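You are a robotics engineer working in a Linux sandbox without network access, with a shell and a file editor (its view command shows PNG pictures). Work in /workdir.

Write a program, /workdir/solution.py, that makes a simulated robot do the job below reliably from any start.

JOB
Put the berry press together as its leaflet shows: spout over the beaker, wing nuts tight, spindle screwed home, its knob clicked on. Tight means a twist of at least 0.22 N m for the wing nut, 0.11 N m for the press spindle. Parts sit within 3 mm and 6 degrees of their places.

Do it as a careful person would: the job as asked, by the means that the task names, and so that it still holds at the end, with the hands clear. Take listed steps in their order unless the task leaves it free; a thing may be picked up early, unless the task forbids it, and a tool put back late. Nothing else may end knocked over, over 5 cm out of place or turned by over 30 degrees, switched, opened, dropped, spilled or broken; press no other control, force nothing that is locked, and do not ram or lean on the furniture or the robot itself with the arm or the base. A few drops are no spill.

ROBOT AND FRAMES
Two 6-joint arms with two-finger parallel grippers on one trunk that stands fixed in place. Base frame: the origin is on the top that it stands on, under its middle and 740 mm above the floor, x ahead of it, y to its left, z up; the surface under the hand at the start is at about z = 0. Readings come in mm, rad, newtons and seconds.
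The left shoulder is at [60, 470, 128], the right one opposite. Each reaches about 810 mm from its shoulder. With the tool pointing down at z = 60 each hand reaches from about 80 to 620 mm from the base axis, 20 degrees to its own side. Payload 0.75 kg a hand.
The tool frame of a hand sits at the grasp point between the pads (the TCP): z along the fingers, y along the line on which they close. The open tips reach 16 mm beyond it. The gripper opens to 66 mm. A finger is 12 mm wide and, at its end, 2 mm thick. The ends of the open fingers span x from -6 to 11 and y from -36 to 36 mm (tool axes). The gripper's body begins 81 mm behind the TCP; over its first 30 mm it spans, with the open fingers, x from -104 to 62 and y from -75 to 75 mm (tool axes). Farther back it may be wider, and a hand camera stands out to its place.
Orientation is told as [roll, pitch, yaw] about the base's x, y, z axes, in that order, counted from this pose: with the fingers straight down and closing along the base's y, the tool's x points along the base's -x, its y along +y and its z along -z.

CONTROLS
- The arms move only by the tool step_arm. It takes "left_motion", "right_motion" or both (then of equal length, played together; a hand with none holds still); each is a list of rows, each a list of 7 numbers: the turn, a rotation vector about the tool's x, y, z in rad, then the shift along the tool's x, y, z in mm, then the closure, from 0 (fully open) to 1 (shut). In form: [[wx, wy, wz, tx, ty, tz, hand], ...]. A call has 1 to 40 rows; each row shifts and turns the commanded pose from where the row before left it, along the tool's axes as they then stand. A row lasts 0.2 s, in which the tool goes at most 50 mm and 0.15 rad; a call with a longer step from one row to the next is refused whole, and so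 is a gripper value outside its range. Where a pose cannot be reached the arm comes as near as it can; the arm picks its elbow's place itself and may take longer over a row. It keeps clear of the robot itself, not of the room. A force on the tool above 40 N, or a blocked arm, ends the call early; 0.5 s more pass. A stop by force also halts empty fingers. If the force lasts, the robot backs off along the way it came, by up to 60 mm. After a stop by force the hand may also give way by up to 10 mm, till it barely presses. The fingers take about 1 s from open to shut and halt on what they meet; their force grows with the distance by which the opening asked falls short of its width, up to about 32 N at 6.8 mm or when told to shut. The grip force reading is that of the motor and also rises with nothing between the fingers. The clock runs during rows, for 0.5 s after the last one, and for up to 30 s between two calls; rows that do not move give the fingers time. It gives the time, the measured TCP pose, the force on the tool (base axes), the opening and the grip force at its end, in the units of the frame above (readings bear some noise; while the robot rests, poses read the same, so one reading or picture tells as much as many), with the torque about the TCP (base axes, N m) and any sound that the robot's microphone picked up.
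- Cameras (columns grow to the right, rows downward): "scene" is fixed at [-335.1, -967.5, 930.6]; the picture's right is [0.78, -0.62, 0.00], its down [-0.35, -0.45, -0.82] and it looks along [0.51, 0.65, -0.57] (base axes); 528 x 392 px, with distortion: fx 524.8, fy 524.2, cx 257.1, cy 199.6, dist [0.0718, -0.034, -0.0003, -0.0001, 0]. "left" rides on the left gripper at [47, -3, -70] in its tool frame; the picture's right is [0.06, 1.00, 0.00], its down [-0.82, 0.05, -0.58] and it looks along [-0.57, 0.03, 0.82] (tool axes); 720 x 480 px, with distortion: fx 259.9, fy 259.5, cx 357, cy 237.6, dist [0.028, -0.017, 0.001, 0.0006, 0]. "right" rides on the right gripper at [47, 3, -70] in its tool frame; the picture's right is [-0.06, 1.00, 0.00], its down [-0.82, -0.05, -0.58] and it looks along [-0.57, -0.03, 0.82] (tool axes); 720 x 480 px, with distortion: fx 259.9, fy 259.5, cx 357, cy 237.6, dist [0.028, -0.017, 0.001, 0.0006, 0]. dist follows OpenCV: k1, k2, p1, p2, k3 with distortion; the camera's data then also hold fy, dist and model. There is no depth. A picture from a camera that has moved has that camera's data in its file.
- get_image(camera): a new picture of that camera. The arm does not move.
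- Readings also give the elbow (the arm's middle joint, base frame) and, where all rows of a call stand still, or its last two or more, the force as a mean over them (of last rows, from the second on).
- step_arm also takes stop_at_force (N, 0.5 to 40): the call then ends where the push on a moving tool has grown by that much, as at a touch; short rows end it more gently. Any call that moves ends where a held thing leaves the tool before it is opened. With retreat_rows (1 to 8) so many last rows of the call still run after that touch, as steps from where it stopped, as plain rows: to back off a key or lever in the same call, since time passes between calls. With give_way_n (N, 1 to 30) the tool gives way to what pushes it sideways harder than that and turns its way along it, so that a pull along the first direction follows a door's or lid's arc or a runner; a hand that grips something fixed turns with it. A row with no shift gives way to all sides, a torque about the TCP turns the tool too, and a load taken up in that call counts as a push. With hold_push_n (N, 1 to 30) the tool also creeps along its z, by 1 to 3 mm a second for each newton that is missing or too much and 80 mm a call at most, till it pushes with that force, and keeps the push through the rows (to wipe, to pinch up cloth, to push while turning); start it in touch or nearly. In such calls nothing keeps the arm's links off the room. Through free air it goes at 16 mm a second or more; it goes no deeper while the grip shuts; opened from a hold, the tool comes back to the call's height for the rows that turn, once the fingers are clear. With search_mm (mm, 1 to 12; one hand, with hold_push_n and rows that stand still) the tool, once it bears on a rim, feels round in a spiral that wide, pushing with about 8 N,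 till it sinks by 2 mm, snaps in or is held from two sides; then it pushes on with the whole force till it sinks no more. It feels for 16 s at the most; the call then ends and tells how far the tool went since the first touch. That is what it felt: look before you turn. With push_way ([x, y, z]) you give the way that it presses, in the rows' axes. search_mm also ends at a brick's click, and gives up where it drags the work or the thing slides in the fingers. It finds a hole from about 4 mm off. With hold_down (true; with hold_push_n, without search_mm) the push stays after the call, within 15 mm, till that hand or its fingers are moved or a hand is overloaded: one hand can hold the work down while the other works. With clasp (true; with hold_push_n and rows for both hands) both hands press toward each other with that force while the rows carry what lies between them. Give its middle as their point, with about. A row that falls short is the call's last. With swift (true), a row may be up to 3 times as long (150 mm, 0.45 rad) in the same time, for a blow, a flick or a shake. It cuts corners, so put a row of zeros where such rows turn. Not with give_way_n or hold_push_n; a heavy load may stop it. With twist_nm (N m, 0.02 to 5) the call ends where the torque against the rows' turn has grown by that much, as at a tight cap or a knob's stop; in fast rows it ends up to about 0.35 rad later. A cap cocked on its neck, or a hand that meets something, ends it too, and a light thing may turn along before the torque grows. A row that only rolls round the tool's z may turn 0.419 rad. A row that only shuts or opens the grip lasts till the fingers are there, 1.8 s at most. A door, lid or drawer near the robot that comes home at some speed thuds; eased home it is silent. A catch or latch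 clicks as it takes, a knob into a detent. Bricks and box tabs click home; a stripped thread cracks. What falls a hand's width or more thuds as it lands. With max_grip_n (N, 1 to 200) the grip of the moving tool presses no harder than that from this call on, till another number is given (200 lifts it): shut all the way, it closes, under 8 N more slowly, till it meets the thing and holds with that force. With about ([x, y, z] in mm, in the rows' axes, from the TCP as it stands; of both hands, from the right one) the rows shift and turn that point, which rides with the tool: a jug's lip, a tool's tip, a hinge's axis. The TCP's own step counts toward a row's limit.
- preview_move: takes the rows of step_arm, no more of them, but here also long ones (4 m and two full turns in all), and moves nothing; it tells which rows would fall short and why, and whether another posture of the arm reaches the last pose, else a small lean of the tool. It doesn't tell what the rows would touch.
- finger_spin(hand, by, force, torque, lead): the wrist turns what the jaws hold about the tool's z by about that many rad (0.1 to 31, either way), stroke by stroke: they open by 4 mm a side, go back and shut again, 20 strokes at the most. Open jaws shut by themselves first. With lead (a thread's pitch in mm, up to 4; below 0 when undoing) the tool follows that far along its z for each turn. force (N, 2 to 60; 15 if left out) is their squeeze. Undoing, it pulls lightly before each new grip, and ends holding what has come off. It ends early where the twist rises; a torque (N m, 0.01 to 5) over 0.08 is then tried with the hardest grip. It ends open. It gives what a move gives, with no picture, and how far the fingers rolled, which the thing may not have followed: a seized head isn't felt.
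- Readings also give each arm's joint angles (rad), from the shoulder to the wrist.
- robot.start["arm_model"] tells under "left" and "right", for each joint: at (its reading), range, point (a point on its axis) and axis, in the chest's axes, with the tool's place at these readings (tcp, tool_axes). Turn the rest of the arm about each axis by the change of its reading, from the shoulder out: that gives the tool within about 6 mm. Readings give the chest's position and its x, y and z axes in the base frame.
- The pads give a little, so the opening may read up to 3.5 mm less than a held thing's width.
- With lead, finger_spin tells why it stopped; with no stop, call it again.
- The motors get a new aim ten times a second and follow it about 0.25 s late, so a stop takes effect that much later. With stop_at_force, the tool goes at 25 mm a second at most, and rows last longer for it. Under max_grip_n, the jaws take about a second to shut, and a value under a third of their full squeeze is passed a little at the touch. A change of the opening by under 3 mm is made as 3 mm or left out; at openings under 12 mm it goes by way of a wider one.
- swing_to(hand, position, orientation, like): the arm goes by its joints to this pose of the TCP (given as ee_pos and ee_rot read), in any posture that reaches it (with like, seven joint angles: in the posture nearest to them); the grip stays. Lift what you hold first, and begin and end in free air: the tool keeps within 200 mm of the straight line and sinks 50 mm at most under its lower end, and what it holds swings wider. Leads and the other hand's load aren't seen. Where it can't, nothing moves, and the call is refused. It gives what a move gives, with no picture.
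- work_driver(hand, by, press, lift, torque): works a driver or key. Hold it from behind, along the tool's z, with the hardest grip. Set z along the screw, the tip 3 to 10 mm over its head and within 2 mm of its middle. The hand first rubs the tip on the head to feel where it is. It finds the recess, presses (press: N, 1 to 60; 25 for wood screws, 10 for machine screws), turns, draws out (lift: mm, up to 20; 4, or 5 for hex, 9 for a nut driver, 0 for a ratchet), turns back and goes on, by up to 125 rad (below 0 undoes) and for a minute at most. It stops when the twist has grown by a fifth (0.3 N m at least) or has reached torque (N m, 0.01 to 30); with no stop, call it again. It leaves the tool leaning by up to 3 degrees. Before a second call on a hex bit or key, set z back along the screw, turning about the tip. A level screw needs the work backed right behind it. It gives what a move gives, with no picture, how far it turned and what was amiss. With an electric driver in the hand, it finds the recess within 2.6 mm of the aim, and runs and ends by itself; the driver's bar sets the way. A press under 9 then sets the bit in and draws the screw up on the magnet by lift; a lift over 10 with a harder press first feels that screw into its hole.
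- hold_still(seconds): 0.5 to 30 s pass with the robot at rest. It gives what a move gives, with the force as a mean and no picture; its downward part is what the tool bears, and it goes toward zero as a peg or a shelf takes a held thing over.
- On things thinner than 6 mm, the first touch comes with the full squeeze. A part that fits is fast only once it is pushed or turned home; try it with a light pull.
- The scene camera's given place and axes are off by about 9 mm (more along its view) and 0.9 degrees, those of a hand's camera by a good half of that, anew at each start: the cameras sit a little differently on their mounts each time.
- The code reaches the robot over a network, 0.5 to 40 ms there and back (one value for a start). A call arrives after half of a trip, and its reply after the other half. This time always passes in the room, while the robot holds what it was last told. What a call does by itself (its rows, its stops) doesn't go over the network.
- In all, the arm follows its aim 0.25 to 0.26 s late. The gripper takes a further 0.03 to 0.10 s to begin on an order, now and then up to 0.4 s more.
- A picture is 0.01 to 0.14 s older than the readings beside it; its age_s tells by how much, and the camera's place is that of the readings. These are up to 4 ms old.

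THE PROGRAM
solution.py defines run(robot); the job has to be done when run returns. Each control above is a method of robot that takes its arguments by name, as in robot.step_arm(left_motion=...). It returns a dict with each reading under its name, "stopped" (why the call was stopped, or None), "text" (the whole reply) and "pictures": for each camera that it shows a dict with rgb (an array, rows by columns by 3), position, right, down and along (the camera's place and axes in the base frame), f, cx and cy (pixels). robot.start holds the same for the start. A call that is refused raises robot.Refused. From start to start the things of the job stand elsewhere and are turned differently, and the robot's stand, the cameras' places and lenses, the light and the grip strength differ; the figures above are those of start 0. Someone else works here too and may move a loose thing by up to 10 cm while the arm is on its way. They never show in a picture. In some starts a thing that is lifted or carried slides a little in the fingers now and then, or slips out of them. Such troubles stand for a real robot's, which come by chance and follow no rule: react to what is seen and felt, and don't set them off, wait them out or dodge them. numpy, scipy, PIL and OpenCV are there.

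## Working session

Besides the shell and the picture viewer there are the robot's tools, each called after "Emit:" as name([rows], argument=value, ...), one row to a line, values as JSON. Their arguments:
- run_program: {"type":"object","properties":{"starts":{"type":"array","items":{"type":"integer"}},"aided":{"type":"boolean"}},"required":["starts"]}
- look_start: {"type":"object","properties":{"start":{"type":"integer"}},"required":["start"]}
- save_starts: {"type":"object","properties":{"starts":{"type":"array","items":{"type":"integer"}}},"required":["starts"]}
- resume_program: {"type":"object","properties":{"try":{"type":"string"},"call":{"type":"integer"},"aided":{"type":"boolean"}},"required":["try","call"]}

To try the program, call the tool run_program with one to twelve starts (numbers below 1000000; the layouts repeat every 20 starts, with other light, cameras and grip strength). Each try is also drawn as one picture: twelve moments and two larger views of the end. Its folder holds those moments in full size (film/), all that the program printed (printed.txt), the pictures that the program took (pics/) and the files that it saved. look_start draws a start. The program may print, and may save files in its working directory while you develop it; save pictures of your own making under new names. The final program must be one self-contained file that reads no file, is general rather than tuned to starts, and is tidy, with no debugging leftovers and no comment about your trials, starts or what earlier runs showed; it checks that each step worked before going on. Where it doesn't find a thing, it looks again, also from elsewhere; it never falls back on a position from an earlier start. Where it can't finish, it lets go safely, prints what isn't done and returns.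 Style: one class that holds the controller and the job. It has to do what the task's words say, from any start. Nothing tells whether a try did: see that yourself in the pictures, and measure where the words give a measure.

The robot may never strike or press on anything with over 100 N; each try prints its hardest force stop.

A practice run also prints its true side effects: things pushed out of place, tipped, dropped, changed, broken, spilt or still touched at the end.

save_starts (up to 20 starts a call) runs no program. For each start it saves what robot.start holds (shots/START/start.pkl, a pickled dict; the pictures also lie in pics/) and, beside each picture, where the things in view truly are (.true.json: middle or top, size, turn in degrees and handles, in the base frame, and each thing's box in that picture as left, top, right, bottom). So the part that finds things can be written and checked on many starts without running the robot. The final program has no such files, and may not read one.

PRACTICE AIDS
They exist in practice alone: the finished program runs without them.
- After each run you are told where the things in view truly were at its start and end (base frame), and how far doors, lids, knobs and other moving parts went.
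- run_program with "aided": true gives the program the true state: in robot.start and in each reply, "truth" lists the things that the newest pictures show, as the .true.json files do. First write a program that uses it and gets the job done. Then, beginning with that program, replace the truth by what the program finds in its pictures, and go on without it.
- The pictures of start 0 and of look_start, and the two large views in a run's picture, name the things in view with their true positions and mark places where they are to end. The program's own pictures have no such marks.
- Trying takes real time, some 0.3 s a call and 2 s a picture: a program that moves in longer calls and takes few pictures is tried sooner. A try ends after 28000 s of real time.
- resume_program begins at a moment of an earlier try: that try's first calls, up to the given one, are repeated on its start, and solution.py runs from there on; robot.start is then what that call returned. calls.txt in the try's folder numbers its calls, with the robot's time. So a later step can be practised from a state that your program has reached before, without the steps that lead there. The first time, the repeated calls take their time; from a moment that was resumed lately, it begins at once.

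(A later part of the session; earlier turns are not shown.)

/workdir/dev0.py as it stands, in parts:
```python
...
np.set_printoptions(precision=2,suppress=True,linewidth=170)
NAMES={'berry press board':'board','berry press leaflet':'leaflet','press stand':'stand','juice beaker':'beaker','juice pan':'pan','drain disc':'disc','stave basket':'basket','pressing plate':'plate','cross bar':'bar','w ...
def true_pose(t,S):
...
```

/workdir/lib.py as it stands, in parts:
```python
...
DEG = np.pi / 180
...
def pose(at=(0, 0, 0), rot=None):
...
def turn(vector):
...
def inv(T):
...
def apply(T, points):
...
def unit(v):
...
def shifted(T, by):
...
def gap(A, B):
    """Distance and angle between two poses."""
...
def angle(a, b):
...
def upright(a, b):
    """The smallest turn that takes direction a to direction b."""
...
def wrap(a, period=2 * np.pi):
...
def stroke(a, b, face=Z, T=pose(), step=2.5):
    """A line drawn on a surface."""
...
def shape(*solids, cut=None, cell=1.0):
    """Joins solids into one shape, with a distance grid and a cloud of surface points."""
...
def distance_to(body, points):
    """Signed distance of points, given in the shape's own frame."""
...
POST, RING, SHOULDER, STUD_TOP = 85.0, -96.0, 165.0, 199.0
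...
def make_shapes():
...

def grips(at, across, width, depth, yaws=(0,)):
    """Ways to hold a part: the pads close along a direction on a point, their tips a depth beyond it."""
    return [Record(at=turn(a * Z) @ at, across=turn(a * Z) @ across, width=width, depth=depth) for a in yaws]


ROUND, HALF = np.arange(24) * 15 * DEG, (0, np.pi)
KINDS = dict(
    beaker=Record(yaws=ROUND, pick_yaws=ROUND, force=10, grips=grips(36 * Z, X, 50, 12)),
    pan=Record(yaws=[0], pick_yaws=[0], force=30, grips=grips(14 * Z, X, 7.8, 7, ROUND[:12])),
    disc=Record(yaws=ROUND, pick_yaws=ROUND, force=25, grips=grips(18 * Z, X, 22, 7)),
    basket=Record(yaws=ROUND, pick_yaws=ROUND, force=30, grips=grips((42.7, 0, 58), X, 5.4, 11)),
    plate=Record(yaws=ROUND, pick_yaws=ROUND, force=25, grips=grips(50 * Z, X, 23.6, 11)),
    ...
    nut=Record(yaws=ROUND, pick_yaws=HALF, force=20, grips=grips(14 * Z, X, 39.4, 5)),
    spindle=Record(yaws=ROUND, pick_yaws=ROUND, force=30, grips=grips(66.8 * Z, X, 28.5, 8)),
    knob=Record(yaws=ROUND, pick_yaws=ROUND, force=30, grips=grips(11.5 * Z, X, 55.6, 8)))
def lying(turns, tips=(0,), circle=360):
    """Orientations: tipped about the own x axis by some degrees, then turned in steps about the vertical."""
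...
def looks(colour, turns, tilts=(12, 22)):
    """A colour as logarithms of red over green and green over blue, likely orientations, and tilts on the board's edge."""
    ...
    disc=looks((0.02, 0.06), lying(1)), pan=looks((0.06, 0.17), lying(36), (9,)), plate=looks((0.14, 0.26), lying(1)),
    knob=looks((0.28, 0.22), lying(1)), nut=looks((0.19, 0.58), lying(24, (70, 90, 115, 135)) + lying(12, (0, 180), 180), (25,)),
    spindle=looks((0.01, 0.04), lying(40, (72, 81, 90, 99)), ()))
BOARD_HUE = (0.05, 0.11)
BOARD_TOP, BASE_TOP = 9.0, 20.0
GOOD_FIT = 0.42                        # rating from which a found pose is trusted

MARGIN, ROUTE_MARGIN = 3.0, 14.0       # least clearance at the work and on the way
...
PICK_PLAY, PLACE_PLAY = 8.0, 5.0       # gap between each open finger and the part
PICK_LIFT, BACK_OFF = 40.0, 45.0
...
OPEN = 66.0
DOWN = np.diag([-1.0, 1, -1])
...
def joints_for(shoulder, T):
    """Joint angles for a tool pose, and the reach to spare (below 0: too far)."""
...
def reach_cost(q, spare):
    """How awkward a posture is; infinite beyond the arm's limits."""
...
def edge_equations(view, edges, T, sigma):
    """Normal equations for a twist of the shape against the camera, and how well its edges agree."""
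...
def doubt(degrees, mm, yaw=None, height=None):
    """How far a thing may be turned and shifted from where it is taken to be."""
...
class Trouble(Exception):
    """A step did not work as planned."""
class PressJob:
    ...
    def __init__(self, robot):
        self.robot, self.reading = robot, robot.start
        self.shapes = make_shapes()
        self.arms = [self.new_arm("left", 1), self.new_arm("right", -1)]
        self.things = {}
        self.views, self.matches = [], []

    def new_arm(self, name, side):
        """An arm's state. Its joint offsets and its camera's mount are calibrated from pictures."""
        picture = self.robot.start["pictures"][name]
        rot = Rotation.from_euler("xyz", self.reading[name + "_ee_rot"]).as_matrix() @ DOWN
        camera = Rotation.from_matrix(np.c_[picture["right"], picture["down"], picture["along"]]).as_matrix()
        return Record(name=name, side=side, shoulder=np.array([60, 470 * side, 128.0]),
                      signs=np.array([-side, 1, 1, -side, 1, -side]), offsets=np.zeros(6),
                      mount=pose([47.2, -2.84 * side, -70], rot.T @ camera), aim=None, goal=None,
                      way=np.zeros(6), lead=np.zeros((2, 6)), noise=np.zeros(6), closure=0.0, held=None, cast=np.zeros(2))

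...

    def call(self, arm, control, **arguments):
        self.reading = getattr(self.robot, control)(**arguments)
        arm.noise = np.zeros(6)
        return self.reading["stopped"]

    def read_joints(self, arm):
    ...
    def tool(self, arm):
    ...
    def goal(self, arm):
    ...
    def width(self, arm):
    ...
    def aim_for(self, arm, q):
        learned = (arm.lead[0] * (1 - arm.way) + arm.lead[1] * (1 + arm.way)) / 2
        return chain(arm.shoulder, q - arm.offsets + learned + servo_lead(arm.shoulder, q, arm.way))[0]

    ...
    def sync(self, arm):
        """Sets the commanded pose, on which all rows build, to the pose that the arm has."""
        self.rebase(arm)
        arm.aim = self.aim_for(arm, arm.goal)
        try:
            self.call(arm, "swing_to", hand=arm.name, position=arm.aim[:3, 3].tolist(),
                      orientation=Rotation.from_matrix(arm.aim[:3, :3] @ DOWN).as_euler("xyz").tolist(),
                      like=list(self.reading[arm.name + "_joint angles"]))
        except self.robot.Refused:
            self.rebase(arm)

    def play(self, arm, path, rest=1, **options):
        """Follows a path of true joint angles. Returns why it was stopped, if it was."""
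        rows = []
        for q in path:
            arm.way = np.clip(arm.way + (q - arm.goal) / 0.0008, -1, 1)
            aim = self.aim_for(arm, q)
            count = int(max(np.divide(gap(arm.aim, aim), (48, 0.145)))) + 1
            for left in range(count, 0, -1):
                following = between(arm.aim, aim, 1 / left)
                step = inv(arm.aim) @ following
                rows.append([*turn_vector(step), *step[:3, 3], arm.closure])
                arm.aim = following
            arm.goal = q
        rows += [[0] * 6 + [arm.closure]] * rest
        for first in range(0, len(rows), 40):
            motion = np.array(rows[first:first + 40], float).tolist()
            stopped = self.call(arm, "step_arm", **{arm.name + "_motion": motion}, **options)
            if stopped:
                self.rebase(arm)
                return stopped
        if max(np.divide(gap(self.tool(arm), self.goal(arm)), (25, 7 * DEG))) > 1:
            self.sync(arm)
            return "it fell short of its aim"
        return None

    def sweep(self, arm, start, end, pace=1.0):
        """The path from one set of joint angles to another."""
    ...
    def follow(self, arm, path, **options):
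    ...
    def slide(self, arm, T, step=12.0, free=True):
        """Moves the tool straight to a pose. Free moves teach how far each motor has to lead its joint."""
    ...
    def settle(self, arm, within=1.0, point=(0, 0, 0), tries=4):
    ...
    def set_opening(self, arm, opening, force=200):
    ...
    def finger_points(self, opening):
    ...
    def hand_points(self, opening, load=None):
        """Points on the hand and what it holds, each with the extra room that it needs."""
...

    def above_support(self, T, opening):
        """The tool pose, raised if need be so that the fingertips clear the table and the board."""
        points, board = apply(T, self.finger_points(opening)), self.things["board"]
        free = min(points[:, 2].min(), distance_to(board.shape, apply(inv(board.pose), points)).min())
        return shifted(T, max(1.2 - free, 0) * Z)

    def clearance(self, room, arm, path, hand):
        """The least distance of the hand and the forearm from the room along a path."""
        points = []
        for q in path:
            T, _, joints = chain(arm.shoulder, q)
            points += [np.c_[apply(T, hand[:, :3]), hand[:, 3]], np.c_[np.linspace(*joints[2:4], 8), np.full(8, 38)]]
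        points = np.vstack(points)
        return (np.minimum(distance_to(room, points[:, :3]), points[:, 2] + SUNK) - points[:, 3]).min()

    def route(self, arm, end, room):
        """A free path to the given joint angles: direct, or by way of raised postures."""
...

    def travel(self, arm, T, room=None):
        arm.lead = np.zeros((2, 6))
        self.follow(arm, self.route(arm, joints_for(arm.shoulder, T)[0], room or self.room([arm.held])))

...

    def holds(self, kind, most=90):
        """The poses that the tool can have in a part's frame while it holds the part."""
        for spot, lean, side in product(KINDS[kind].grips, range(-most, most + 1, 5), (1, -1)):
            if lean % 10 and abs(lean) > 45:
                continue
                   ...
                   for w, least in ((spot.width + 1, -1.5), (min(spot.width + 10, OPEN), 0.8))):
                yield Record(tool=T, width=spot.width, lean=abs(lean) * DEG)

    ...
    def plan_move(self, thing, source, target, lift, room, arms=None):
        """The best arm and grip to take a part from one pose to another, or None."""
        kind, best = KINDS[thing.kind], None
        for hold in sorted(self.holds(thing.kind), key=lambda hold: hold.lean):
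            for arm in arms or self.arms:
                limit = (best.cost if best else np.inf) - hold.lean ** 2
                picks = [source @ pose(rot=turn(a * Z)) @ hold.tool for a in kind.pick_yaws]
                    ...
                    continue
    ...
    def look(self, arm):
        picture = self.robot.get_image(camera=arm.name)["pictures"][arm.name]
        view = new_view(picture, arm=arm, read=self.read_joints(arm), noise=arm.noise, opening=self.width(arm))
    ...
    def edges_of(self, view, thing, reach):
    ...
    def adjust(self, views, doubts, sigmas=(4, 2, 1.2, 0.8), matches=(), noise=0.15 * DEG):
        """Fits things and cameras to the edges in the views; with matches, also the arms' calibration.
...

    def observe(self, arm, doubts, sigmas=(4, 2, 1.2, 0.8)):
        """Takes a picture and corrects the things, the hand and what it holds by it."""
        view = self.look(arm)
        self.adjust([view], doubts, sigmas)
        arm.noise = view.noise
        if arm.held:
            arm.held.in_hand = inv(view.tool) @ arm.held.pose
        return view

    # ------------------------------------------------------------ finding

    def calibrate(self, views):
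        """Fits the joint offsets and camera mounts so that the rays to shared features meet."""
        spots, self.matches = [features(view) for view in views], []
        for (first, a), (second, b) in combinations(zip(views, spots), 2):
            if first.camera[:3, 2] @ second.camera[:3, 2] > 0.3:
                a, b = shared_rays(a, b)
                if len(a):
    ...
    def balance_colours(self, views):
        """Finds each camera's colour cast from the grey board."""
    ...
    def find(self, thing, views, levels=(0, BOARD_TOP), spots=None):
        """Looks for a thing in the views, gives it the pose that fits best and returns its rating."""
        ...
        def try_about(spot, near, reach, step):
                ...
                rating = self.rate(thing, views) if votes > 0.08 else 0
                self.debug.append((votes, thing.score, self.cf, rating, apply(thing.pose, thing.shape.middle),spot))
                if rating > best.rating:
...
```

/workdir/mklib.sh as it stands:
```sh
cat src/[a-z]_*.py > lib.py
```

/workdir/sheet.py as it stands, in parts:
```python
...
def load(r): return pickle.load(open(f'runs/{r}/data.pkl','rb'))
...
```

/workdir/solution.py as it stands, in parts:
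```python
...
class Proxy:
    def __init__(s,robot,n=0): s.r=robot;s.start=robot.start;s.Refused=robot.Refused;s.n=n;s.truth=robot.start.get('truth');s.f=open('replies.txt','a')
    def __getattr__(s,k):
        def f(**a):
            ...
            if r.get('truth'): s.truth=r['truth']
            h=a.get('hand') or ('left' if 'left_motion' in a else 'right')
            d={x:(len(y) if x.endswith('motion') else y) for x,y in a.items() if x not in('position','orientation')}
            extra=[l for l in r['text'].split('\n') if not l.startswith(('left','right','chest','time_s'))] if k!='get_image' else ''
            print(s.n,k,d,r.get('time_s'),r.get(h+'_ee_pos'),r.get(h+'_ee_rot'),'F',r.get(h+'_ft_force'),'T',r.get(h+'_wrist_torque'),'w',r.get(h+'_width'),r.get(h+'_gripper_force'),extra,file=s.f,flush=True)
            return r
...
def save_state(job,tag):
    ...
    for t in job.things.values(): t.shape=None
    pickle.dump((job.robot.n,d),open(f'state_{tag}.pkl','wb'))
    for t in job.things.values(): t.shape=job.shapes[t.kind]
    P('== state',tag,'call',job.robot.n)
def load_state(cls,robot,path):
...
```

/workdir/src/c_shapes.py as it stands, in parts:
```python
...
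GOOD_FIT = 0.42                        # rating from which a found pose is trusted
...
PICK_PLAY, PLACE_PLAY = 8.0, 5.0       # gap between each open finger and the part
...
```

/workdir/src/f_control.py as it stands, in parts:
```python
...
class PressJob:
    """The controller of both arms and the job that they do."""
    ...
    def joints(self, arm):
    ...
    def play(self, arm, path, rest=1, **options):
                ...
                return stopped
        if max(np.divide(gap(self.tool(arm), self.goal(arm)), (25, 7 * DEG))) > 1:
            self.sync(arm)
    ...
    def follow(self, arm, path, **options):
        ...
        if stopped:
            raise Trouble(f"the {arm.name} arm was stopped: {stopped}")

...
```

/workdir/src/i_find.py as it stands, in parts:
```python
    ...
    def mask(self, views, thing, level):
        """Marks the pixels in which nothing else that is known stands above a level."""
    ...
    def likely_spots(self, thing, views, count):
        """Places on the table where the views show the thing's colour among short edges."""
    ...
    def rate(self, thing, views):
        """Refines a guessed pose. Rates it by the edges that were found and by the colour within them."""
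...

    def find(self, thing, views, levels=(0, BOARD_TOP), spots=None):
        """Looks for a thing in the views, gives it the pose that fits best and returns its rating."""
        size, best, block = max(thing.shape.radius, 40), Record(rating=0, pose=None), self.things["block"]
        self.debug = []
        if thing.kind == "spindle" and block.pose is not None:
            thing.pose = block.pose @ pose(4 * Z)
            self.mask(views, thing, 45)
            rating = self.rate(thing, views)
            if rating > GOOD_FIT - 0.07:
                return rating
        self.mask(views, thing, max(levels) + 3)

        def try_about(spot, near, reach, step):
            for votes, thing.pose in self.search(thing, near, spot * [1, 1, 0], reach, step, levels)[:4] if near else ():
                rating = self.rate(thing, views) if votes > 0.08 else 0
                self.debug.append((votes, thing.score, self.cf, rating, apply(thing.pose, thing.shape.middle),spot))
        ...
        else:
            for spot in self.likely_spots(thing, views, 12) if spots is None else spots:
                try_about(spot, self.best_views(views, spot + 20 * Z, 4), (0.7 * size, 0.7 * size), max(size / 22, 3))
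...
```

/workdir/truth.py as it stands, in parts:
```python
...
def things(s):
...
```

```bash
cd /workdir; sed -i 's/^                self.debug.append((votes/                if rating: self.debug.append((votes/' src/i_find.py; sh mklib.sh; cp lib.py lib_find.py; nohup python3 t23.py q 16 13 11 0 6 1 7 12 8 9 18 19 17 2 3 4 5 10 14 15 > v/find.txt 2>&1 &
sleep 20; cd /workdir; python3 - <<'E'
p='src/f_control.py';s=open(p).read()
s=s.replace('''    def call(self, arm, control, **arguments):
        self.reading = getattr(self.robot, control)(**arguments)
        arm.noise = np.zeros(6)
        return self.reading["stopped"]
''','''    def call(self, control, **arguments):
        self.reading = getattr(self.robot, control)(**arguments)
        return self.reading["stopped"]
''').replace('self.call(arm, "swing_to"','self.call("swing_to"').replace('self.call(arm, "step_arm"','self.call("step_arm"')
s=s.replace("q - arm.offsets + learned","q - arm.offsets - arm.noise + learned")
s=s.replace("noise=np.zeros(6), closure","noise=np.zeros(6), doubt=POSTURE_DOUBT, closure")
open(p,'w').write(s)
p='src/c_shapes.py';s=open(p).read()
s+='''POSTURE_DOUBT, READING_DOUBT = 0.3 * DEG, 0.08 * DEG    # joint errors in a new posture and after a look

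# Postures of the right arm from which its camera sees the table; the left arm mirrors them.
SURVEY = DEG * np.array([(6, -20, 3, 9, 114, 8), (8, -5, -15, 6, 104, -1), (0, -57, 30, 37, 89, -47),
                         (43, -4, -10, 19, 102, 44), (37, 8, -27, 9, 96, 36), (52, 9, -29, 7, 95, -31),
                         (39, 14, -37, 1, 115, -101), (38, -9, -4, -2, 101, -42), (52, 1, -24, -14, 115, 91)])


def seat(kind, on, at, contact, lift, play=1.0):
    """A part's place on another, the height above it of the first contact and of the approach, and the aim's play."""
    return Record(kind=kind, on=on, at=np.array(at, float), contact=contact, lift=lift, play=play)


SEATS = [seat("beaker", "stand", (0, RING, 11), 7, 22, 0.7), seat("pan", "stand", (0, 0, 62.2), 12, 27),
         seat("disc", "pan", (0, 0, 4), 17, 32), seat("basket", "stand", (0, 0, 66.2), 8, 38),
         seat("plate", "stand", (0, 0, 90), 46, 61), seat("bar", "stand", (0, 0, SHOULDER), 34, 49),
         seat("nut", "stand", (-POST, 0, 190), 9, 24), seat("nut", "stand", (POST, 0, 190), 9, 24),
         seat("spindle", "bar", (0, 0, 3), 19, 34), seat("knob", "spindle", (0, 0, 76), 14, 29, 0.7)]
NUT_HOME, SPINDLE_HOME = 183.0, 155.5  # heights on the stand
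COLLAR, KNOB_TOP = 66.8, 23.0          # heights on the spindle and the knob
'''
s=s.replace("grips=grips(66.8 * Z, X, 28.5, 8))","grips=grips(66.8 * Z, X, 28.5, 8) + grips(47 * Z, X, 11.2, 5, cost=0.6))")
s=s.replace("def grips(at, across, width, depth, yaws=(0,)):","def grips(at, across, width, depth, yaws=(0,), cost=0.0):").replace("width=width, depth=depth) for a in yaws]","width=width, depth=depth, cost=cost) for a in yaws]")
open(p,'w').write(s)

p='src/h_see.py';s=open(p).read()
s=s[:s.index('    def observe(')]+'''    def observe(self, arm, doubts, sigmas=(4, 2, 1.2, 0.8)):
        """Takes a picture and corrects the things, the hand and what it holds by it."""
        view = self.look(arm)
        self.adjust([view], doubts, sigmas, noise=arm.doubt)
        arm.goal, arm.noise, arm.doubt = arm.goal + view.noise - arm.noise, view.noise, READING_DOUBT
        if arm.held:
            arm.held.in_hand = inv(view.tool) @ arm.held.pose
        return view

    def observe_press(self, arm, thing, spread, sigmas=(4, 2, 1.2, 0.8)):
        """Measures a part against the stand and what is mounted on it."""
        stand = self.things["stand"]
        mounted = [(part, doubt(0.05, 0.25)) for part in self.things.values() if part.base and part is not thing]
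        self.observe(arm, [(thing, spread), (stand, doubt(0.03, 0.4, 0.1, 0.1)), *mounted], sigmas)
        if stand.evidence > 60 and stand.score < POOR_FIT:
            raise Trouble("the stand is not where it was")
'''
open(p,'w').write(s)

p='src/g_plan.py';s=open(p).read()
a=s.index('    def above_support');b=s.index('    def clearance')
s=s[:a]+'''    def above_support(self, T, opening, thing):
        """The tool pose, raised if need be so that the fingertips clear what the thing lies on."""
        board = self.things["board"]

        def height(points):
            local = apply(inv(board.pose), points)
            return min(local[:, 2].min(), distance_to(board.shape, local).min())

        free = height(apply(T, self.finger_points(opening))) - np.clip(height(apply(thing.pose, thing.shape.skin)), -5, 5)
        return shifted(T, max(1.2 - free, 0) * Z)

'''+s[b:]
a=s.index('    def travel(');b=s.index('    def holds(')
s=s[:a]+'''    def travel(self, arm, end, room=None):
        """Takes the arm to a posture, where what it had learnt about its last one no longer holds."""
        arm.lead, arm.noise, arm.doubt = np.zeros((2, 6)), np.zeros(6), POSTURE_DOUBT
        self.follow(arm, self.route(arm, end, room or self.room([arm.held])))

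    def go(self, arm, T):
        """Takes the tool to a pose, with the other arm out of the way."""
        q, spare = joints_for(arm.shoulder, T)
        if spare < 0:
            raise Trouble(f"the {arm.name} arm cannot reach that far")
        room = self.room([arm.held])
        for other in self.arms:
            if other is not arm:
                self.park(other)
        self.travel(arm, q, room)

    def park(self, arm):
        if abs(arm.goal - SURVEY[0] * arm.signs).max() > 0.1:
            self.travel(arm, SURVEY[0] * arm.signs)

'''+s[b:]
s=s.replace("lean=abs(lean) * DEG)","cost=(lean * DEG) ** 2 + spot.cost)").replace("key=lambda hold: hold.lean)","key=lambda hold: hold.cost)").replace("hold.lean ** 2","hold.cost")
open(p,'w').write(s)
E
cat >> src/i_find.py <<'E'

    def survey(self, arms):
        """Pictures of the whole table, from those survey postures that are free."""
        room, views = self.room(), []
        for arm in arms:
            self.set_opening(arm, OPEN)
            for q in SURVEY * arm.signs:
                if self.clearance(room, arm, [q], self.hand_points(OPEN)) > ROUTE_MARGIN:
                    self.travel(arm, q, room)
                    views.append(self.look(arm))
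            self.park(arm)
        return views

    def look_around(self, point, arms):
        """Nearer pictures of a point from several sides."""
        arm = min(arms, key=lambda arm: np.linalg.norm(arm.shoulder - point))
        room, hand, views = self.room(), self.hand_points(OPEN), []
        self.set_opening(arm, OPEN)
        outward = unit((point - arm.shoulder) * [1, 1, 0])
        for lean in (0.5 * Z, -0.5 * Z, 0.1 * outward, 0.6 * outward):
            tilt = np.cross(outward, np.cross(Z, lean) + lean[2] * Z) + lean[2] * outward - np.cross(Z, lean) + 0.0
            tools = []
            for yaw, far in product(ROUND, (190, 240, 290)):
                rot = turn(tilt) @ turn(yaw * Z) @ DOWN
                tools.append(pose(point - rot @ (arm.mount[:3, 3] + far * unit(Z - 0.18 * X)), rot))
            rated = [(reach_cost(*joints_for(arm.shoulder, T)) + T[2, 3] / 300, T) for T in tools]
            for cost, T in sorted(rated, key=lambda item: item[0]):
                q = joints_for(arm.shoulder, T)[0]
                if cost < np.inf and T[2, 3] > 125 and self.clearance(room, arm, [q], hand) > 2 * ROUTE_MARGIN:
                    self.go(arm, T)
                    views.append(self.look(arm))
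                    break
        return views

    def anchor(self, views, without=()):
        """Corrects the views by the known things, and scores these."""
        known = [thing for thing in self.things.values()
                 if thing.pose is not None and thing.kind != "leaflet" and not any(thing is other for other in without)]
        self.adjust(views, [(thing, doubt(0.05, 0.3)) for thing in known], (5, 3, 2, 1.2, 0.8), noise=0.2 * DEG)

    def locate(self, thing):
        """Finds a thing anew: from near where it was last, then all over the table."""
        arms, last = [arm for arm in self.arms if not arm.held], thing.pose
        mounted = [(part, inv(last) @ part.pose) for part in self.things.values() if part.base is thing]
        away = [thing] + [part for part, _ in mounted] + [arm.held for arm in self.arms]
        views = []
        for stage in range(3):
            if stage == 1 or last is None:
                views += self.survey(arms)
            else:
                views += self.look_around(apply(last, thing.shape.middle) * [1, 1, 0] + 20 * Z, arms)
            self.anchor(views, away)
            for part, _ in mounted:
                part.pose = None
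            rating = self.find(thing, views, (0, BOARD_TOP, BASE_TOP))
            last = thing.pose = last if thing.pose is None else thing.pose
            for part, T in mounted:
                part.pose = thing.pose @ T
            if rating > FAIR_FIT:
                return
        raise Trouble(f"the {thing.kind} was not found")

    def take_stock(self):
        """Surveys the table, calibrates the arms and finds all things."""
        for arm in self.arms:
            self.sync(arm)
            T = self.goal(arm)
            self.slide(arm, shifted(T, 50 * Z + 40 * unit((arm.shoulder - T[:3, 3]) * [1, 1, 0])), free=False)
            self.follow(arm, self.sweep(arm, arm.goal, SURVEY[0] * arm.signs))
        views = self.survey(self.arms)
        self.calibrate(views)
        for thing in self.things.values():
            rating = self.find(thing, views, (0, BOARD_TOP) if LOOKS[thing.kind].colour else [0])
            if rating < FAIR_FIT:
                thing.pose = None
            if thing.kind == "board":
                if thing.pose is None:
                    raise Trouble("the board was not found")
                self.balance_colours(views)
        found = [(thing, doubt(2, 2)) for thing in self.things.values() if thing.pose is not None and thing.kind != "leaflet"]
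        self.adjust(views, found, (2, 1.2, 0.8), self.matches, noise=0.1 * DEG)
E
python3 - <<'E'
p='/workdir/src/i_find.py';s=open(p).read()
s=s.replace('''        for lean in (0.5 * Z, -0.5 * Z, 0.1 * outward, 0.6 * outward):
            tilt = np.cross(outward, np.cross(Z, lean) + lean[2] * Z) + lean[2] * outward - np.cross(Z, lean) + 0.0
            tools = []
''','''        for ahead, aside in ((0.3, 0.45), (0.1, 0), (0.3, -0.45), (0.6, 0)):
            tilt, tools = ahead * np.cross(outward, Z) + aside * outward, []
''')
open(p,'w').write(s)
p='/workdir/src/c_shapes.py';s=open(p).read()
s=s.replace("GOOD_FIT = 0.42                        # rating from which a found pose is trusted","GOOD_FIT, FAIR_FIT, POOR_FIT = 0.42, 0.34, 0.22         # shares of a thing's edges that are found")
s=s.replace("knob=looks((0.28, 0.22), lying(1)), nut=","knob=looks((0.28, 0.22), lying(1)),\n    nut=")
open(p,'w').write(s)
p='/workdir/src/f_control.py';s=open(p).read()
s=s.replace('''        self.things = {}
        self.views, self.matches = [], []
''','''        self.things = {name: Record(name=name, kind=kind, shape=self.shapes[kind], pose=None, base=None)
                       for kind in LOOKS for name in ([kind, "other nut"] if kind == "nut" else [kind])}
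        self.matches = []
''')
open(p,'w').write(s)
E
cat > src/j_job.py <<'E'

    # ------------------------------------------------------------ taking and placing parts

    def seat_pose(self, seat):
        return pose(apply(self.things[seat.on].pose, seat.at), self.things["stand"].pose[:3, :3])

    def take(self, thing, plan):
        """Picks a part up. Returns False if it is not where it was thought to be."""
        arm, opening = plan.arm, min(plan.width + 2 * PICK_PLAY, OPEN)

        def grip_pose(back):
            T = self.above_support(thing.pose @ plan.pick, opening, thing)
            return shifted(T, -back * T[:3, 2])

        self.set_opening(arm, opening)
        self.go(arm, grip_pose(BACK_OFF))
        for back, spread, sigmas in ((10, doubt(3, 4), (6, 4, 2, 1.2, 0.8)), (0, doubt(1, 1), (3, 1.5, 0.8))):
            expected = thing.pose
            self.observe(arm, [(thing, spread)], sigmas)
            if thing.score < POOR_FIT or max(np.divide(gap(expected, thing.pose), (12, 14 * DEG))) > 1:
                self.slide(arm, shifted(self.goal(arm), -(45 - 4 * back) * self.goal(arm)[:3, 2]))
                return False
            self.slide(arm, grip_pose(back), 8 if back else 4)
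        self.settle(arm, 1.5, tries=2)
        self.set_opening(arm, 0, KINDS[thing.kind].force)
        T = self.tool(arm)
        if not -4 < self.width(arm) - plan.width < 4:
            self.let_go(arm, opening)
            return False
        thing.in_hand, thing.base, arm.held, arm.grip = inv(T) @ thing.pose, None, thing, self.width(arm)
        self.slide(arm, shifted(T, PICK_LIFT * Z), 8, free=False)
        self.observe(arm, [(thing, doubt(5, 3))], (6, 4, 2, 1.2, 0.8))
        return True

    def let_go(self, arm, opening):
        """Opens the fingers and draws the hand back along its axis."""
        self.set_opening(arm, opening)
        if arm.held:
            arm.held.pose, arm.held = self.tool(arm) @ arm.held.in_hand, None
        T = self.tool(arm)
        self.slide(arm, shifted(T, -BACK_OFF * T[:3, 2]), 8, free=False)

    def put(self, arm, plan, seat):
        """Lowers the held part onto its seat under the camera's eye."""
        thing = arm.held

        def over_seat(height, aside=(0, 0)):
            G = self.seat_pose(seat)
            now = self.tool(arm) @ thing.in_hand
            goals = [G @ pose([*aside, height], turn(yaw * Z)) for yaw in KINDS[thing.kind].yaws]
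            return min(goals, key=lambda goal: gap(goal, now)[1]) @ inv(thing.in_hand)

        def measure(spread):
            self.observe_press(arm, thing, spread)
            if abs(self.width(arm) - arm.grip) > 4:
                raise Trouble(f"the {thing.kind} has slipped in the fingers")
            return apply(inv(self.seat_pose(seat)), thing.pose[:3, 3])

        self.go(arm, shifted(self.seat_pose(seat) @ plan.place @ inv(plan.pick) @ inv(thing.in_hand) @ inv(np.eye(4)), seat.lift * Z))
E
echo
```

```text
(no output)
```

```bash
cd /workdir; cat > src/j_job.py <<'E'

    # ------------------------------------------------------------ taking and placing parts

    def seat_pose(self, seat):
        return pose(apply(self.things[seat.on].pose, seat.at), self.things["stand"].pose[:3, :3])

    def draw_back(self, arm, by=BACK_OFF):
        T = self.tool(arm)
        self.slide(arm, shifted(T, -by * T[:3, 2]), 8, free=False)

    def let_go(self, arm, opening):
        self.set_opening(arm, min(opening, OPEN))
        if arm.held:
            arm.held.pose, arm.held = self.tool(arm) @ arm.held.in_hand, None
        self.draw_back(arm)

    def take(self, thing, plan):
        """Picks a part up and measures how it lies in the hand."""
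        arm, opening = plan.arm, min(plan.width + 2 * PICK_PLAY, OPEN)

        def grip_pose(back):
            T = self.above_support(thing.pose @ plan.pick, opening, thing)
            return shifted(T, -back * T[:3, 2])

        self.set_opening(arm, opening)
        self.go(arm, grip_pose(BACK_OFF))
        thing.lost = True
        for back, spread, sigmas in ((12, doubt(3, 4), (6, 4, 2, 1.2, 0.8)), (0, doubt(1, 1), (3, 1.5, 0.8))):
            expected = thing.pose
            self.observe(arm, [(thing, spread)], sigmas)
            if thing.score < POOR_FIT or max(np.divide(gap(expected, thing.pose), (12, 14 * DEG))) > 1:
                raise Trouble(f"the {thing.kind} is not where it was")
            self.slide(arm, grip_pose(back), 8 if back else 4)
        self.settle(arm, 1.5, tries=2)
        self.set_opening(arm, 0, KINDS[thing.kind].force)
        if abs(self.width(arm) - plan.width) > 4:
            self.let_go(arm, opening)
            raise Trouble(f"the fingers missed the {thing.kind}")
        T = self.tool(arm)
        thing.in_hand, thing.base, thing.lost, thing.source = inv(T) @ thing.pose, None, False, thing.pose
        arm.held, arm.plan, arm.grip = thing, plan, self.width(arm)
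        self.slide(arm, shifted(T, PICK_LIFT * Z), 8, free=False)
        self.observe(arm, [(thing, doubt(5, 3))], (6, 4, 2, 1.2, 0.8))

    def holding(self, arm):
        return arm.held is not None and abs(self.width(arm) - arm.grip) < 4

    def put(self, arm, seat):
        """Lowers the held part onto its seat, watching both, and lets it go."""
        thing, plan = arm.held, arm.plan

        def over_seat(height, aside=(0, 0)):
            return self.seat_pose(seat) @ pose([*aside, height]) @ plan.place @ inv(plan.pick) @ inv(thing.in_hand)

        def offset(spread, sigmas=(3, 1.5, 0.8)):
            if not self.holding(arm):
                raise Trouble(f"the {thing.kind} has slipped in the fingers")
            self.observe_press(arm, thing, spread, sigmas)
            return apply(inv(self.seat_pose(seat)), thing.pose[:3, 3])

        def enters():
            """Presses the part lightly on its seat's rim, and wipes it round there if it does not go in."""
            for radius in (0, 1.5, 3):
                height = seat.contact - 6
                self.slide(arm, over_seat(height), 3, free=False)
                if radius:
                    spiral = [radius * np.sin(a / 4) * np.array([np.cos(a), np.sin(a)]) for a in np.linspace(0, 4 * np.pi, 25)]
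                    self.follow(arm, [joints_for(arm.shoulder, over_seat(height, aside))[0] for aside in spiral])
                if offset(doubt(3, 2))[2] < seat.contact - 3:
                    return True
            return False

        self.go(arm, over_seat(seat.lift))
        offset(doubt(5, 3), (6, 4, 2, 1.2, 0.8))
        for _ in range(3):
            for _ in range(5):
                self.slide(arm, over_seat(seat.contact + 4), 6)
                if np.linalg.norm(offset(doubt(1.5, 1))[:2]) < seat.play:
                    break
            if enters():
                for height in (-1.5, -5):
                    self.slide(arm, over_seat(height), 4, free=False)
                    if offset(doubt(2, 1.5))[2] < 2:
                        return self.let_go(arm, plan.width + 2 * PLACE_PLAY)
            self.slide(arm, over_seat(seat.contact + 8), 6, free=False)
            offset(doubt(3, 2))
        raise Trouble(f"the {thing.kind} does not go onto its seat")

    def confirm_seat(self, arm, thing, seat):
        """Checks that a part that was let go sits in its place; from then on it belongs to the stand."""
        self.observe_press(arm, thing, doubt(2, 2))
        off = inv(self.seat_pose(seat)) @ thing.pose
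        if thing.score > POOR_FIT and abs(off[2, 3]) < 3 and angle(off[:3, 2], Z) < 6 * DEG:
            thing.pose = self.seat_pose(seat) @ pose(off[:3, 3] * [1, 1, 0], turn(upright(off[:3, 2], Z)) @ off[:3, :3])
            self.observe_press(arm, thing, doubt(0.05, 1.5, 2, 0.3), (2, 1.2, 0.8))
            if np.linalg.norm(apply(inv(self.seat_pose(seat)), thing.pose[:3, 3])[:2]) < 2.4:
                thing.base = self.things["stand"]
                return
        thing.lost = thing.score < FAIR_FIT
        raise Trouble(f"the {thing.kind} does not sit in its place")

    def mount(self, seat):
        """Brings a part of the right kind onto a seat."""
        arm = next((arm for arm in self.arms if arm.held), None)
        if arm is None:
            loose = [thing for thing in self.things.values() if thing.kind == seat.kind and not thing.base]
            for thing in loose:
                if thing.pose is None:
                    self.locate(thing)
            plans = [(self.plan_move(thing, thing.pose, self.seat_pose(seat), seat.lift, self.room([thing])), thing) for thing in loose]
            plans = [(plan, thing) for plan, thing in plans if plan]
            if not plans:
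                raise Trouble(f"no grip takes the {seat.kind} to its seat")
            plan, thing = min(plans, key=lambda item: item[0].cost)
            self.take(thing, plan)
            arm = plan.arm
        thing = arm.held
        self.put(arm, seat)
        self.confirm_seat(arm, thing, seat)
        return thing

    # ------------------------------------------------------------ screwing and pressing

    def reach_down(self, point, behind):
        """The nearer arm, and its most upright tool orientation with the TCP a distance behind a point."""
        arm = min(self.arms, key=lambda arm: np.linalg.norm(arm.shoulder - point))
        out = unit((point - arm.shoulder) * [1, 1, 0])
        for lean in np.arange(0, 31) * DEG:
            y, z = np.cross(Z, out), np.sin(lean) * out - np.cos(lean) * Z
            rot = np.c_[np.cross(y, z), y, z]
            if joints_for(arm.shoulder, pose(point - (behind + 28) * z, rot))[1] > 8:
                return arm, rot
        raise Trouble("the press is out of reach")

    def twist(self, arm, T, rows, torque):
        """Rolls the hand on to a pose. Returns whether the given torque stopped it."""
        end = joints_for(arm.shoulder, T)[0]
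        stopped = self.play(arm, np.linspace(arm.goal, end, rows + 1)[1:], twist_nm=torque)
        if stopped and "torque" not in stopped:
            raise Trouble(f"the {arm.name} arm was stopped: {stopped}")
        return bool(stopped)

    def roll_back(self, arm, T):
        self.follow(arm, self.sweep(arm, arm.goal, joints_for(arm.shoulder, T)[0], 1.8))

    def height_on_stand(self, arm, part, yaw=0.1):
        """Measures how far a part has been screwed down."""
        self.observe_press(arm, part, doubt(0.2, 0.25, yaw, 1.5))
        if part.score < POOR_FIT / 2:
            part.base, part.lost = None, True
            raise Trouble(f"the {part.kind} has come off")
        return apply(inv(self.things["stand"].pose), part.pose[:3, 3])[2]

    def tighten_nut(self, nut):
        """Drives the wings round with the half-open fingers as with a fork, half a turn at a stroke."""
        arm, rot = self.reach_down(apply(nut.pose, 14 * Z), 11)

        def fork(roll, back=0):
            return pose(apply(nut.pose, 14 * Z) - (11 + back) * rot[:, 2], rot @ turn(roll * Z))

        def between_wings():
            x, y, _ = nut.pose[:3, 1] @ rot
            return wrap(np.arctan2(-x, y) + 1.35, np.pi) - 1.35

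        self.set_opening(arm, 50)
        self.go(arm, fork(between_wings(), 28))
        self.height_on_stand(arm, nut, 15)
        for _ in range(24):
            self.slide(arm, fork(between_wings()), 8)
            self.set_opening(arm, 24, 15)
            tight = self.twist(arm, fork(2.35), 39, 0.1)
            if tight:
                tight = self.twist(arm, fork(self.joints(arm)[5] + 0.55), 39, NUT_TWIST)
            y = self.tool(arm)[:3, 1]
            nut.pose = pose(nut.pose[:3, 3], turn((np.arctan2(y[1], y[0]) - 33 * DEG) * Z))
            self.set_opening(arm, 50)
            self.roll_back(arm, fork(between_wings()))
            if self.height_on_stand(arm, nut, 15) < NUT_HOME + 2 and tight:
                return self.draw_back(arm, 28)
        raise Trouble("the wing nut does not tighten")

    def screw_spindle(self, spindle):
        """Turns the spindle by its collar, a third of a turn at a stroke, until it is home and tight."""
        arm, rot = self.reach_down(apply(spindle.pose, COLLAR * Z), 8)

        def grip(roll, back=0):
            return pose(apply(spindle.pose, COLLAR * Z) - (8 + back) * rot[:, 2], rot @ turn(roll * Z))

        self.set_opening(arm, 44)
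        self.go(arm, grip(-1, 28))
        self.height_on_stand(arm, spindle)
        snug = False
        for _ in range(30):
            self.slide(arm, grip(-0.4 if snug else -1), 6)
            self.set_opening(arm, 0, 30 if snug else 10)
            if self.width(arm) < 24:
                raise Trouble("the fingers missed the spindle")
            stopped = self.twist(arm, grip(0.4), 39, SPINDLE_TWIST) if snug else self.twist(arm, shifted(grip(1.1), -Z), 18, 0.12)
            tight, snug = snug and stopped, stopped
            self.set_opening(arm, 44)
            self.roll_back(arm, grip(-0.4 if snug else -1))
            if self.height_on_stand(arm, spindle) < SPINDLE_HOME + 2.5 and tight:
                return self.draw_back(arm, 28)
        raise Trouble("the spindle does not screw home")

    def click_knob(self, knob):
        """Presses on the knob with the shut fingers, harder and harder, until it clicks."""
        arm, rot = self.reach_down(apply(knob.pose, KNOB_TOP * Z), 16)

        def above(height):
            return pose(apply(knob.pose, (KNOB_TOP + height) * Z) - 16 * rot[:, 2], rot)

        self.set_opening(arm, OPEN)
        self.go(arm, above(20))
        self.height_on_stand(arm, knob)
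        self.set_opening(arm, 0, 20)
        self.slide(arm, above(5), 4)
        self.settle(arm, 1.5)
        for push in (14, 22, 30):
            self.play(arm, [], rest=14, hold_push_n=push, push_way=(-Z @ rot).tolist())
            if self.clicked:
                break
        self.sync(arm)
        self.slide(arm, above(22), 6, free=False)
        if not self.clicked:
            raise Trouble("the knob did not click")

    # ------------------------------------------------------------ the job

    def back_out(self, arm):
        """Moves a hand that is near something to where it has more room."""
        room, hand, T = self.room([arm.held]), self.hand_points(self.width(arm), arm.held), self.tool(arm)
        if self.clearance(room, arm, [self.joints(arm)], hand) < 2 * ROUTE_MARGIN:
            ways = [Z] if arm.held else [-T[:3, 2], Z]
            moves = [(joints_for(arm.shoulder, shifted(T, far * way)), far * way) for way in ways for far in (40, 20)]
            moves = [(self.clearance(room, arm, self.sweep(arm, self.joints(arm), q)[1:], hand), by) for (q, spare), by in moves if spare > 0]
            if moves:
                self.slide(arm, shifted(T, max(moves, key=lambda move: move[0])[1]), 8, free=False)

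    def recover(self):
        """Clears the hands after a mishap and looks for what has been lost."""
        for arm in self.arms:
            if arm.held and not self.holding(arm):
                thing, arm.held = arm.held, None
                thing.pose, thing.lost = pose(self.tool(arm)[:3, 3] * [1, 1, 0], thing.source[:3, :3]), True
                self.set_opening(arm, min(arm.plan.width + 2 * PLACE_PLAY, OPEN))
            self.back_out(arm)
        for thing in self.things.values():
            if thing.lost:
                self.locate(thing)

    def assemble(self, seat):
        """Does one step of the leaflet, trying again after mishaps."""
        fasten = dict(nut=self.tighten_nut, spindle=self.screw_spindle, knob=self.click_knob).get(seat.kind)
        part = None
        for attempt in range(ATTEMPTS):
            try:
                if attempt:
                    self.recover()
                if part is None or not part.base:
                    self.clicked = False
                    part = self.mount(seat)
                return fasten and fasten(part)
            except Trouble as trouble:
                print(f"The {seat.kind} needs another try: {trouble}")
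        raise Trouble(f"the {seat.kind} could not be fitted")

    def run(self):
        steps = list(SEATS)
        try:
            self.take_stock()
            if self.things["stand"].pose is None:
                self.locate(self.things["stand"])
            while steps:
                self.assemble(steps[0])
                steps.pop(0)
        except Trouble as trouble:
            print(f"Stopped, as {trouble}. Not done:", ", ".join(seat.kind for seat in steps))
        for arm in self.arms:
            self.park(arm)


def run(robot):
    PressJob(robot).run()
E
python3 - <<'E'
p='src/c_shapes.py';s=open(p).read()
s+='''NUT_TWIST, SPINDLE_TWIST = 0.31, 0.17  # N m at which the last slow turn ends
ATTEMPTS = 7
'''
open(p,'w').write(s)
p='src/f_control.py';s=open(p).read()
s=s.replace("pose=None, base=None)","pose=None, base=None, lost=False)").replace("        self.matches = []\n","        self.matches, self.clicked = [], False\n")
s=s.replace('''        return self.reading["stopped"]
''','''        self.clicked |= "heard: snap" in self.reading["text"]
        return self.reading["stopped"]
''')
s=s.replace("if max(np.divide(gap(self.tool(arm), self.goal(arm)), (25, 7 * DEG))) > 1:","if len(path) and max(np.divide(gap(self.tool(arm), self.goal(arm)), (25, 7 * DEG))) > 1:")
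open(p,'w').write(s)
p='src/h_see.py';s=open(p).read()
s=s.replace('''            raise Trouble("the stand is not''','''            stand.lost = True
            raise Trouble("the stand is not''')
open(p,'w').write(s)
p='src/i_find.py';s=open(p).read()
s=s.replace('''            if rating > FAIR_FIT:
                return
''','''            if rating > FAIR_FIT:
                thing.lost = False
                return
''').replace("mounted = [(part, inv(last) @ part.pose) for part in self.things.values() if part.base is thing]","mounted = [(part, inv(last) @ part.pose) for part in self.things.values() if part.base is thing]")
a=s.index('        size, best, block');b=s.index('        def try_about')
s=s[:a]+'''        size, best, block = max(thing.shape.radius, 40), Record(rating=0, pose=None), self.things["block"]
        guesses = [] if thing.pose is None else [thing.pose]
        if thing.kind == "spindle" and block.pose is not None:
            guesses.append(block.pose @ pose(4 * Z))
        self.debug = []
        for thing.pose in guesses:
            self.mask(views, thing, apply(thing.pose, thing.shape.middle)[2])
            rating = self.rate(thing, views)
            if rating > GOOD_FIT - 0.05:
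                return rating
        self.mask(views, thing, max(levels) + 3)

'''+s[b:]
s=s.replace("def find(self, thing, views, levels=(0, BOARD_TOP), spots=None):","def find(self, thing, views, levels=(0, BOARD_TOP)):").replace("self.likely_spots(thing, views, 12) if spots is None else spots","self.likely_spots(thing, views, 12)")
open(p,'w').write(s)
E
cat v/find.txt | cut -c1-330
```

```text
(no output)
```

```bash
cd /workdir; cat > dev.py <<'E'


# ======== development harness
import pickle,os,sys,time,traceback,builtins
np.set_printoptions(precision=1,suppress=True,linewidth=200)
LOG=open('log.txt','a')
def P(*a): builtins.print(*a,file=LOG,flush=True)
def print(*a): P('!!',*a);builtins.print(*a)
TN={'board':'board','leaflet':'leaflet','stand':'press stand','beaker':'beaker','pan':'pan','disc':'disc','basket':'basket','plate':'plate','bar':'cross bar','nut':'wing nut','spindle':'press spindle','knob':'knob','block':'block'}
class Proxy:
    def __init__(s,robot,n=0): s.r=robot;s.start=robot.start;s.Refused=robot.Refused;s.n=n;s.truth=robot.start.get('truth');s.f=open('replies.txt','a')
    def __getattr__(s,k):
        def f(**a):
            r=getattr(s.r,k)(**a);s.n+=1
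            if k=='get_image': s.truth=r.get('truth')
            h=a.get('hand') or ('left' if 'left_motion' in a else 'right')
            d={x:(len(y) if x.endswith('motion') else y) for x,y in a.items() if x not in('position','orientation','like')}
            extra=[l for l in r['text'].split('\n') if not l.startswith(('left','right','chest','time_s'))] if k!='get_image' else ''
            builtins.print(s.n,k,d,r.get('time_s'),r.get(h+'_ee_pos'),r.get(h+'_ee_rot'),'F',r.get(h+'_ft_force'),'T',r.get(h+'_wrist_torque'),'w',r.get(h+'_width'),r.get(h+'_gripper_force'),extra,file=s.f,flush=True)
            if extra and k!='get_image' and [l for l in extra if not l.startswith(('truth','picture'))]: P('  #',s.n,str(extra)[:200])
            return r
        return f
def draw(job,view,things):
    im=view.rgb[...,::-1].copy()
    for th in things:
        if th.pose is None: continue
        e=job.edges_of(view,th,3)
        if not len(e.local): continue
        for x,a in zip(e.pixels,edge_equations(view,e,th.pose,1)[2]): cv2.circle(im,(int(x[0]*16),int(x[1]*16)),12,(0,255,0) if a>.4 else (255,0,255),-1,cv2.LINE_AA,4)
    return im
def centre(th): return apply(th.pose,{'stand':[0,-30,99.5],'pan':[0,-15,10.5],'knob':[0,0,11.5]}.get(th.kind,th.shape.middle))
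class Dev(PressJob):
    def true(s,th):
        T=[t for t in s.robot.truth or [] if t['name'].endswith(TN[th.kind])]
        return min(T,key=lambda t:np.linalg.norm(centre(th)-t['centre'])) if T else None
    def observe(s,arm,doubts,sigmas=(4,2,1.2,.8)):
        v=super().observe(arm,doubts,sigmas);th=doubts[0][0];st=s.things['stand'];f=sys._getframe(1)
        if f.f_code.co_name=='observe_press': f=f.f_back
        who=f.f_code.co_name+('<'+f.f_back.f_code.co_name if f.f_code.co_name in('offset','height_on_stand') else '')
        line=f"{s.robot.n} t{s.reading['time_s']:.0f} {arm.name[0]} {who} {th.name} sc {th.score:.2f}/{th.evidence:.0f} w{s.width(arm):.1f}"
        t=s.true(th)
        if len(doubts)>1:
            D=inv(s.seat_pose(s.seat))@th.pose;line+=f" off {D[:3,3]} tilt {angle(D[:3,2],Z)/DEG:.1f} yaw {np.arctan2(D[1,0],D[0,0])/DEG:.0f} | st {st.score:.2f}/{st.evidence:.0f}"
            u=s.true(st)
            if t and u: line+=f" err {(centre(th)-centre(st)-np.subtract(t['centre'],u['centre']))@st.pose[:3,:3]} tilt {t['tilt']}"
        else:
            line+=f" at {centre(th)} tilt {angle(th.pose[:3,2],Z)/DEG:.1f}"
            if t: line+=f" err {centre(th)-t['centre']} tilt {t['tilt']}"
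        if arm.held: D=arm.plan.pick@th.in_hand;line+=f" slid {np.linalg.norm(apply(th.in_hand,th.shape.middle)-apply(inv(arm.plan.pick),th.shape.middle)):.1f}mm {gap(D,pose())[1]/DEG:.1f}deg"
        P(line);cv2.imwrite(f'o{s.robot.n:04d}.jpg',draw(s,v,[d[0] for d in doubts]),[1,88]);return v
    def find(s,th,views,*a):
        t=time.time();r=super().find(th,views,*a);P('find',th.name,f'{r:.2f} {time.time()-t:.0f}s',None if th.pose is None else (centre(th),round(angle(th.pose[:3,2],Z)/DEG)));return r
    def take(s,th,p):
        P('plan',p.arm.name,f'cost {p.cost:.2f} w {p.width} pick lean {angle((th.pose@p.pick)[:3,2],-Z)/DEG:.0f} place lean {angle(p.place[:3,2],-Z)/DEG:.0f}');return super().take(th,p)
    def twist(s,arm,T,rows,torque):
        q=s.joints(arm)[5];r=super().twist(arm,T,rows,torque);P(f'   twist {torque} {r} {q/DEG:.0f}->{s.joints(arm)[5]/DEG:.0f} w {s.width(arm)} tz {s.tool(arm)[:3,2]@s.reading[arm.name+"_wrist_torque"]:.2f} err',s.tool(arm)[:3,3]-T[:3,3]);return r
    def assemble(s,seat):
        s.seat=seat;k=[x is seat for x in SEATS].index(True);s.save(k);return super().assemble(seat)
    def save(s,tag):
        d={k:v for k,v in vars(s).items() if k not in('robot','shapes','matches')}
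        for t in s.things.values(): t.shape=None
        pickle.dump((s.robot.n,d),open(f'state_{tag}.pkl','wb'))
        for t in s.things.values(): t.shape=s.shapes[t.kind]
        P('== state',tag,s.seat.kind,'call',s.robot.n,'real',round(time.time()-T0))
T0=time.time()
def run(robot):
    try:
        if not RESUME: return Dev(Proxy(robot)).run()
        n,d=pickle.load(open(f'/workdir/runs/{RESUME[0]}/state_{RESUME[1]}.pkl','rb'));job=Dev.__new__(Dev);vars(job).update(d);job.robot=Proxy(robot,n);job.shapes=make_shapes();job.reading=robot.start;job.matches=[]
        for t in job.things.values(): t.shape=job.shapes[t.kind]
        for a in job.arms: job.sync(a)
        for seat in SEATS[RESUME[1]:RESUME[2]]: job.assemble(seat)
        for a in job.arms: job.park(a)
    except Exception: P(traceback.format_exc());raise
    finally: P('real',round(time.time()-T0))
E
cat > mkdev.sh <<'E'
#!/bin/sh
# usage: mkdev.sh [run first last]
sh /workdir/mklib.sh; cd /workdir; cat lib.py dev.py > solution.py
if [ -n "$1" ]; then echo "RESUME=('$1',$2,$3)" >> solution.py; else echo "RESUME=None" >> solution.py; fi
python3 -m py_compile solution.py
E
du -sh runs; df -h . | tail -1; sleep 420; cat v/find.txt | cut -c1-330
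```

```text
1.2G	runs
/dev/vda        252G  2.6G   79G   4% /
16 (126s): boa 56/22 lea 58 sta 56/33 bar 72 bas 68 bea 62 blo 70/35 dis 59 pan 62 pla 63 kno 62 nut 64 nut 65 spi 56
13 (121s): boa 46/22 lea 60 sta 52/35 bar 74 bas 65 bea 67 blo 67 dis 61 pan 60 pla 63 kno 59 nut 59 nut 58 
   BAD spi 43/34 e[127.72  13.41  -7.95] tilt 84/80 32.7s (0.10,0.42,c0.16,816,s776) (0.10,0.42,c0.17,817,s776) (0.10,0.43,c0.17,806,s776) (0.10,0.42,c0.19,806,s776) (0.11,0.34,c0.60,144,s139) (0.10,0.38,c0.66,123,s139) (0.10,0.43,c0.69,129,s139) (0.09,0.37,c0.73,126,s139) (0.12,0.40,c0.59,126,s128) (0.11,0.39,c0.62,129,s128)

11 (116s): boa 56 lea 58 sta 55/37 bar 67 bas 67 bea 61 blo 65/27 dis 68 pan 57 pla 66 kno 61 nut 59 nut 56 spi 48
0 (109s): boa 61 lea 70 sta 61/38 bar 74 bas 64 bea 75 blo 74 dis 76 pan 69 pla 65 kno 61 nut 61 nut 61 spi 46
6 (85s): boa 63/23 lea 64 sta 60/43 bar 72 bas 66 bea 68 blo 71/28 dis 71 pan 68 pla 64 kno 61 nut 65 nut 69 spi 53
1 (77s): boa 56/32 lea 59 sta 53/31 bar 68 bas 62 bea 67 blo 62 dis 66 pan 60 pla 58 kno 60 nut 59 nut 60 spi 57
7 (99s): boa 61 lea 63 sta 58/35 bar 76 bas 64 bea 75 blo 62/27 dis 73 pan 70 pla 65 kno 57 nut 66 nut 62 spi 63
12 (131s): boa 61 lea 62 sta 59 bar 70 bas 63 bea 65 blo 72/28 dis 58 pan 63 pla 60 kno 61 nut 62 nut 64 spi 46
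```

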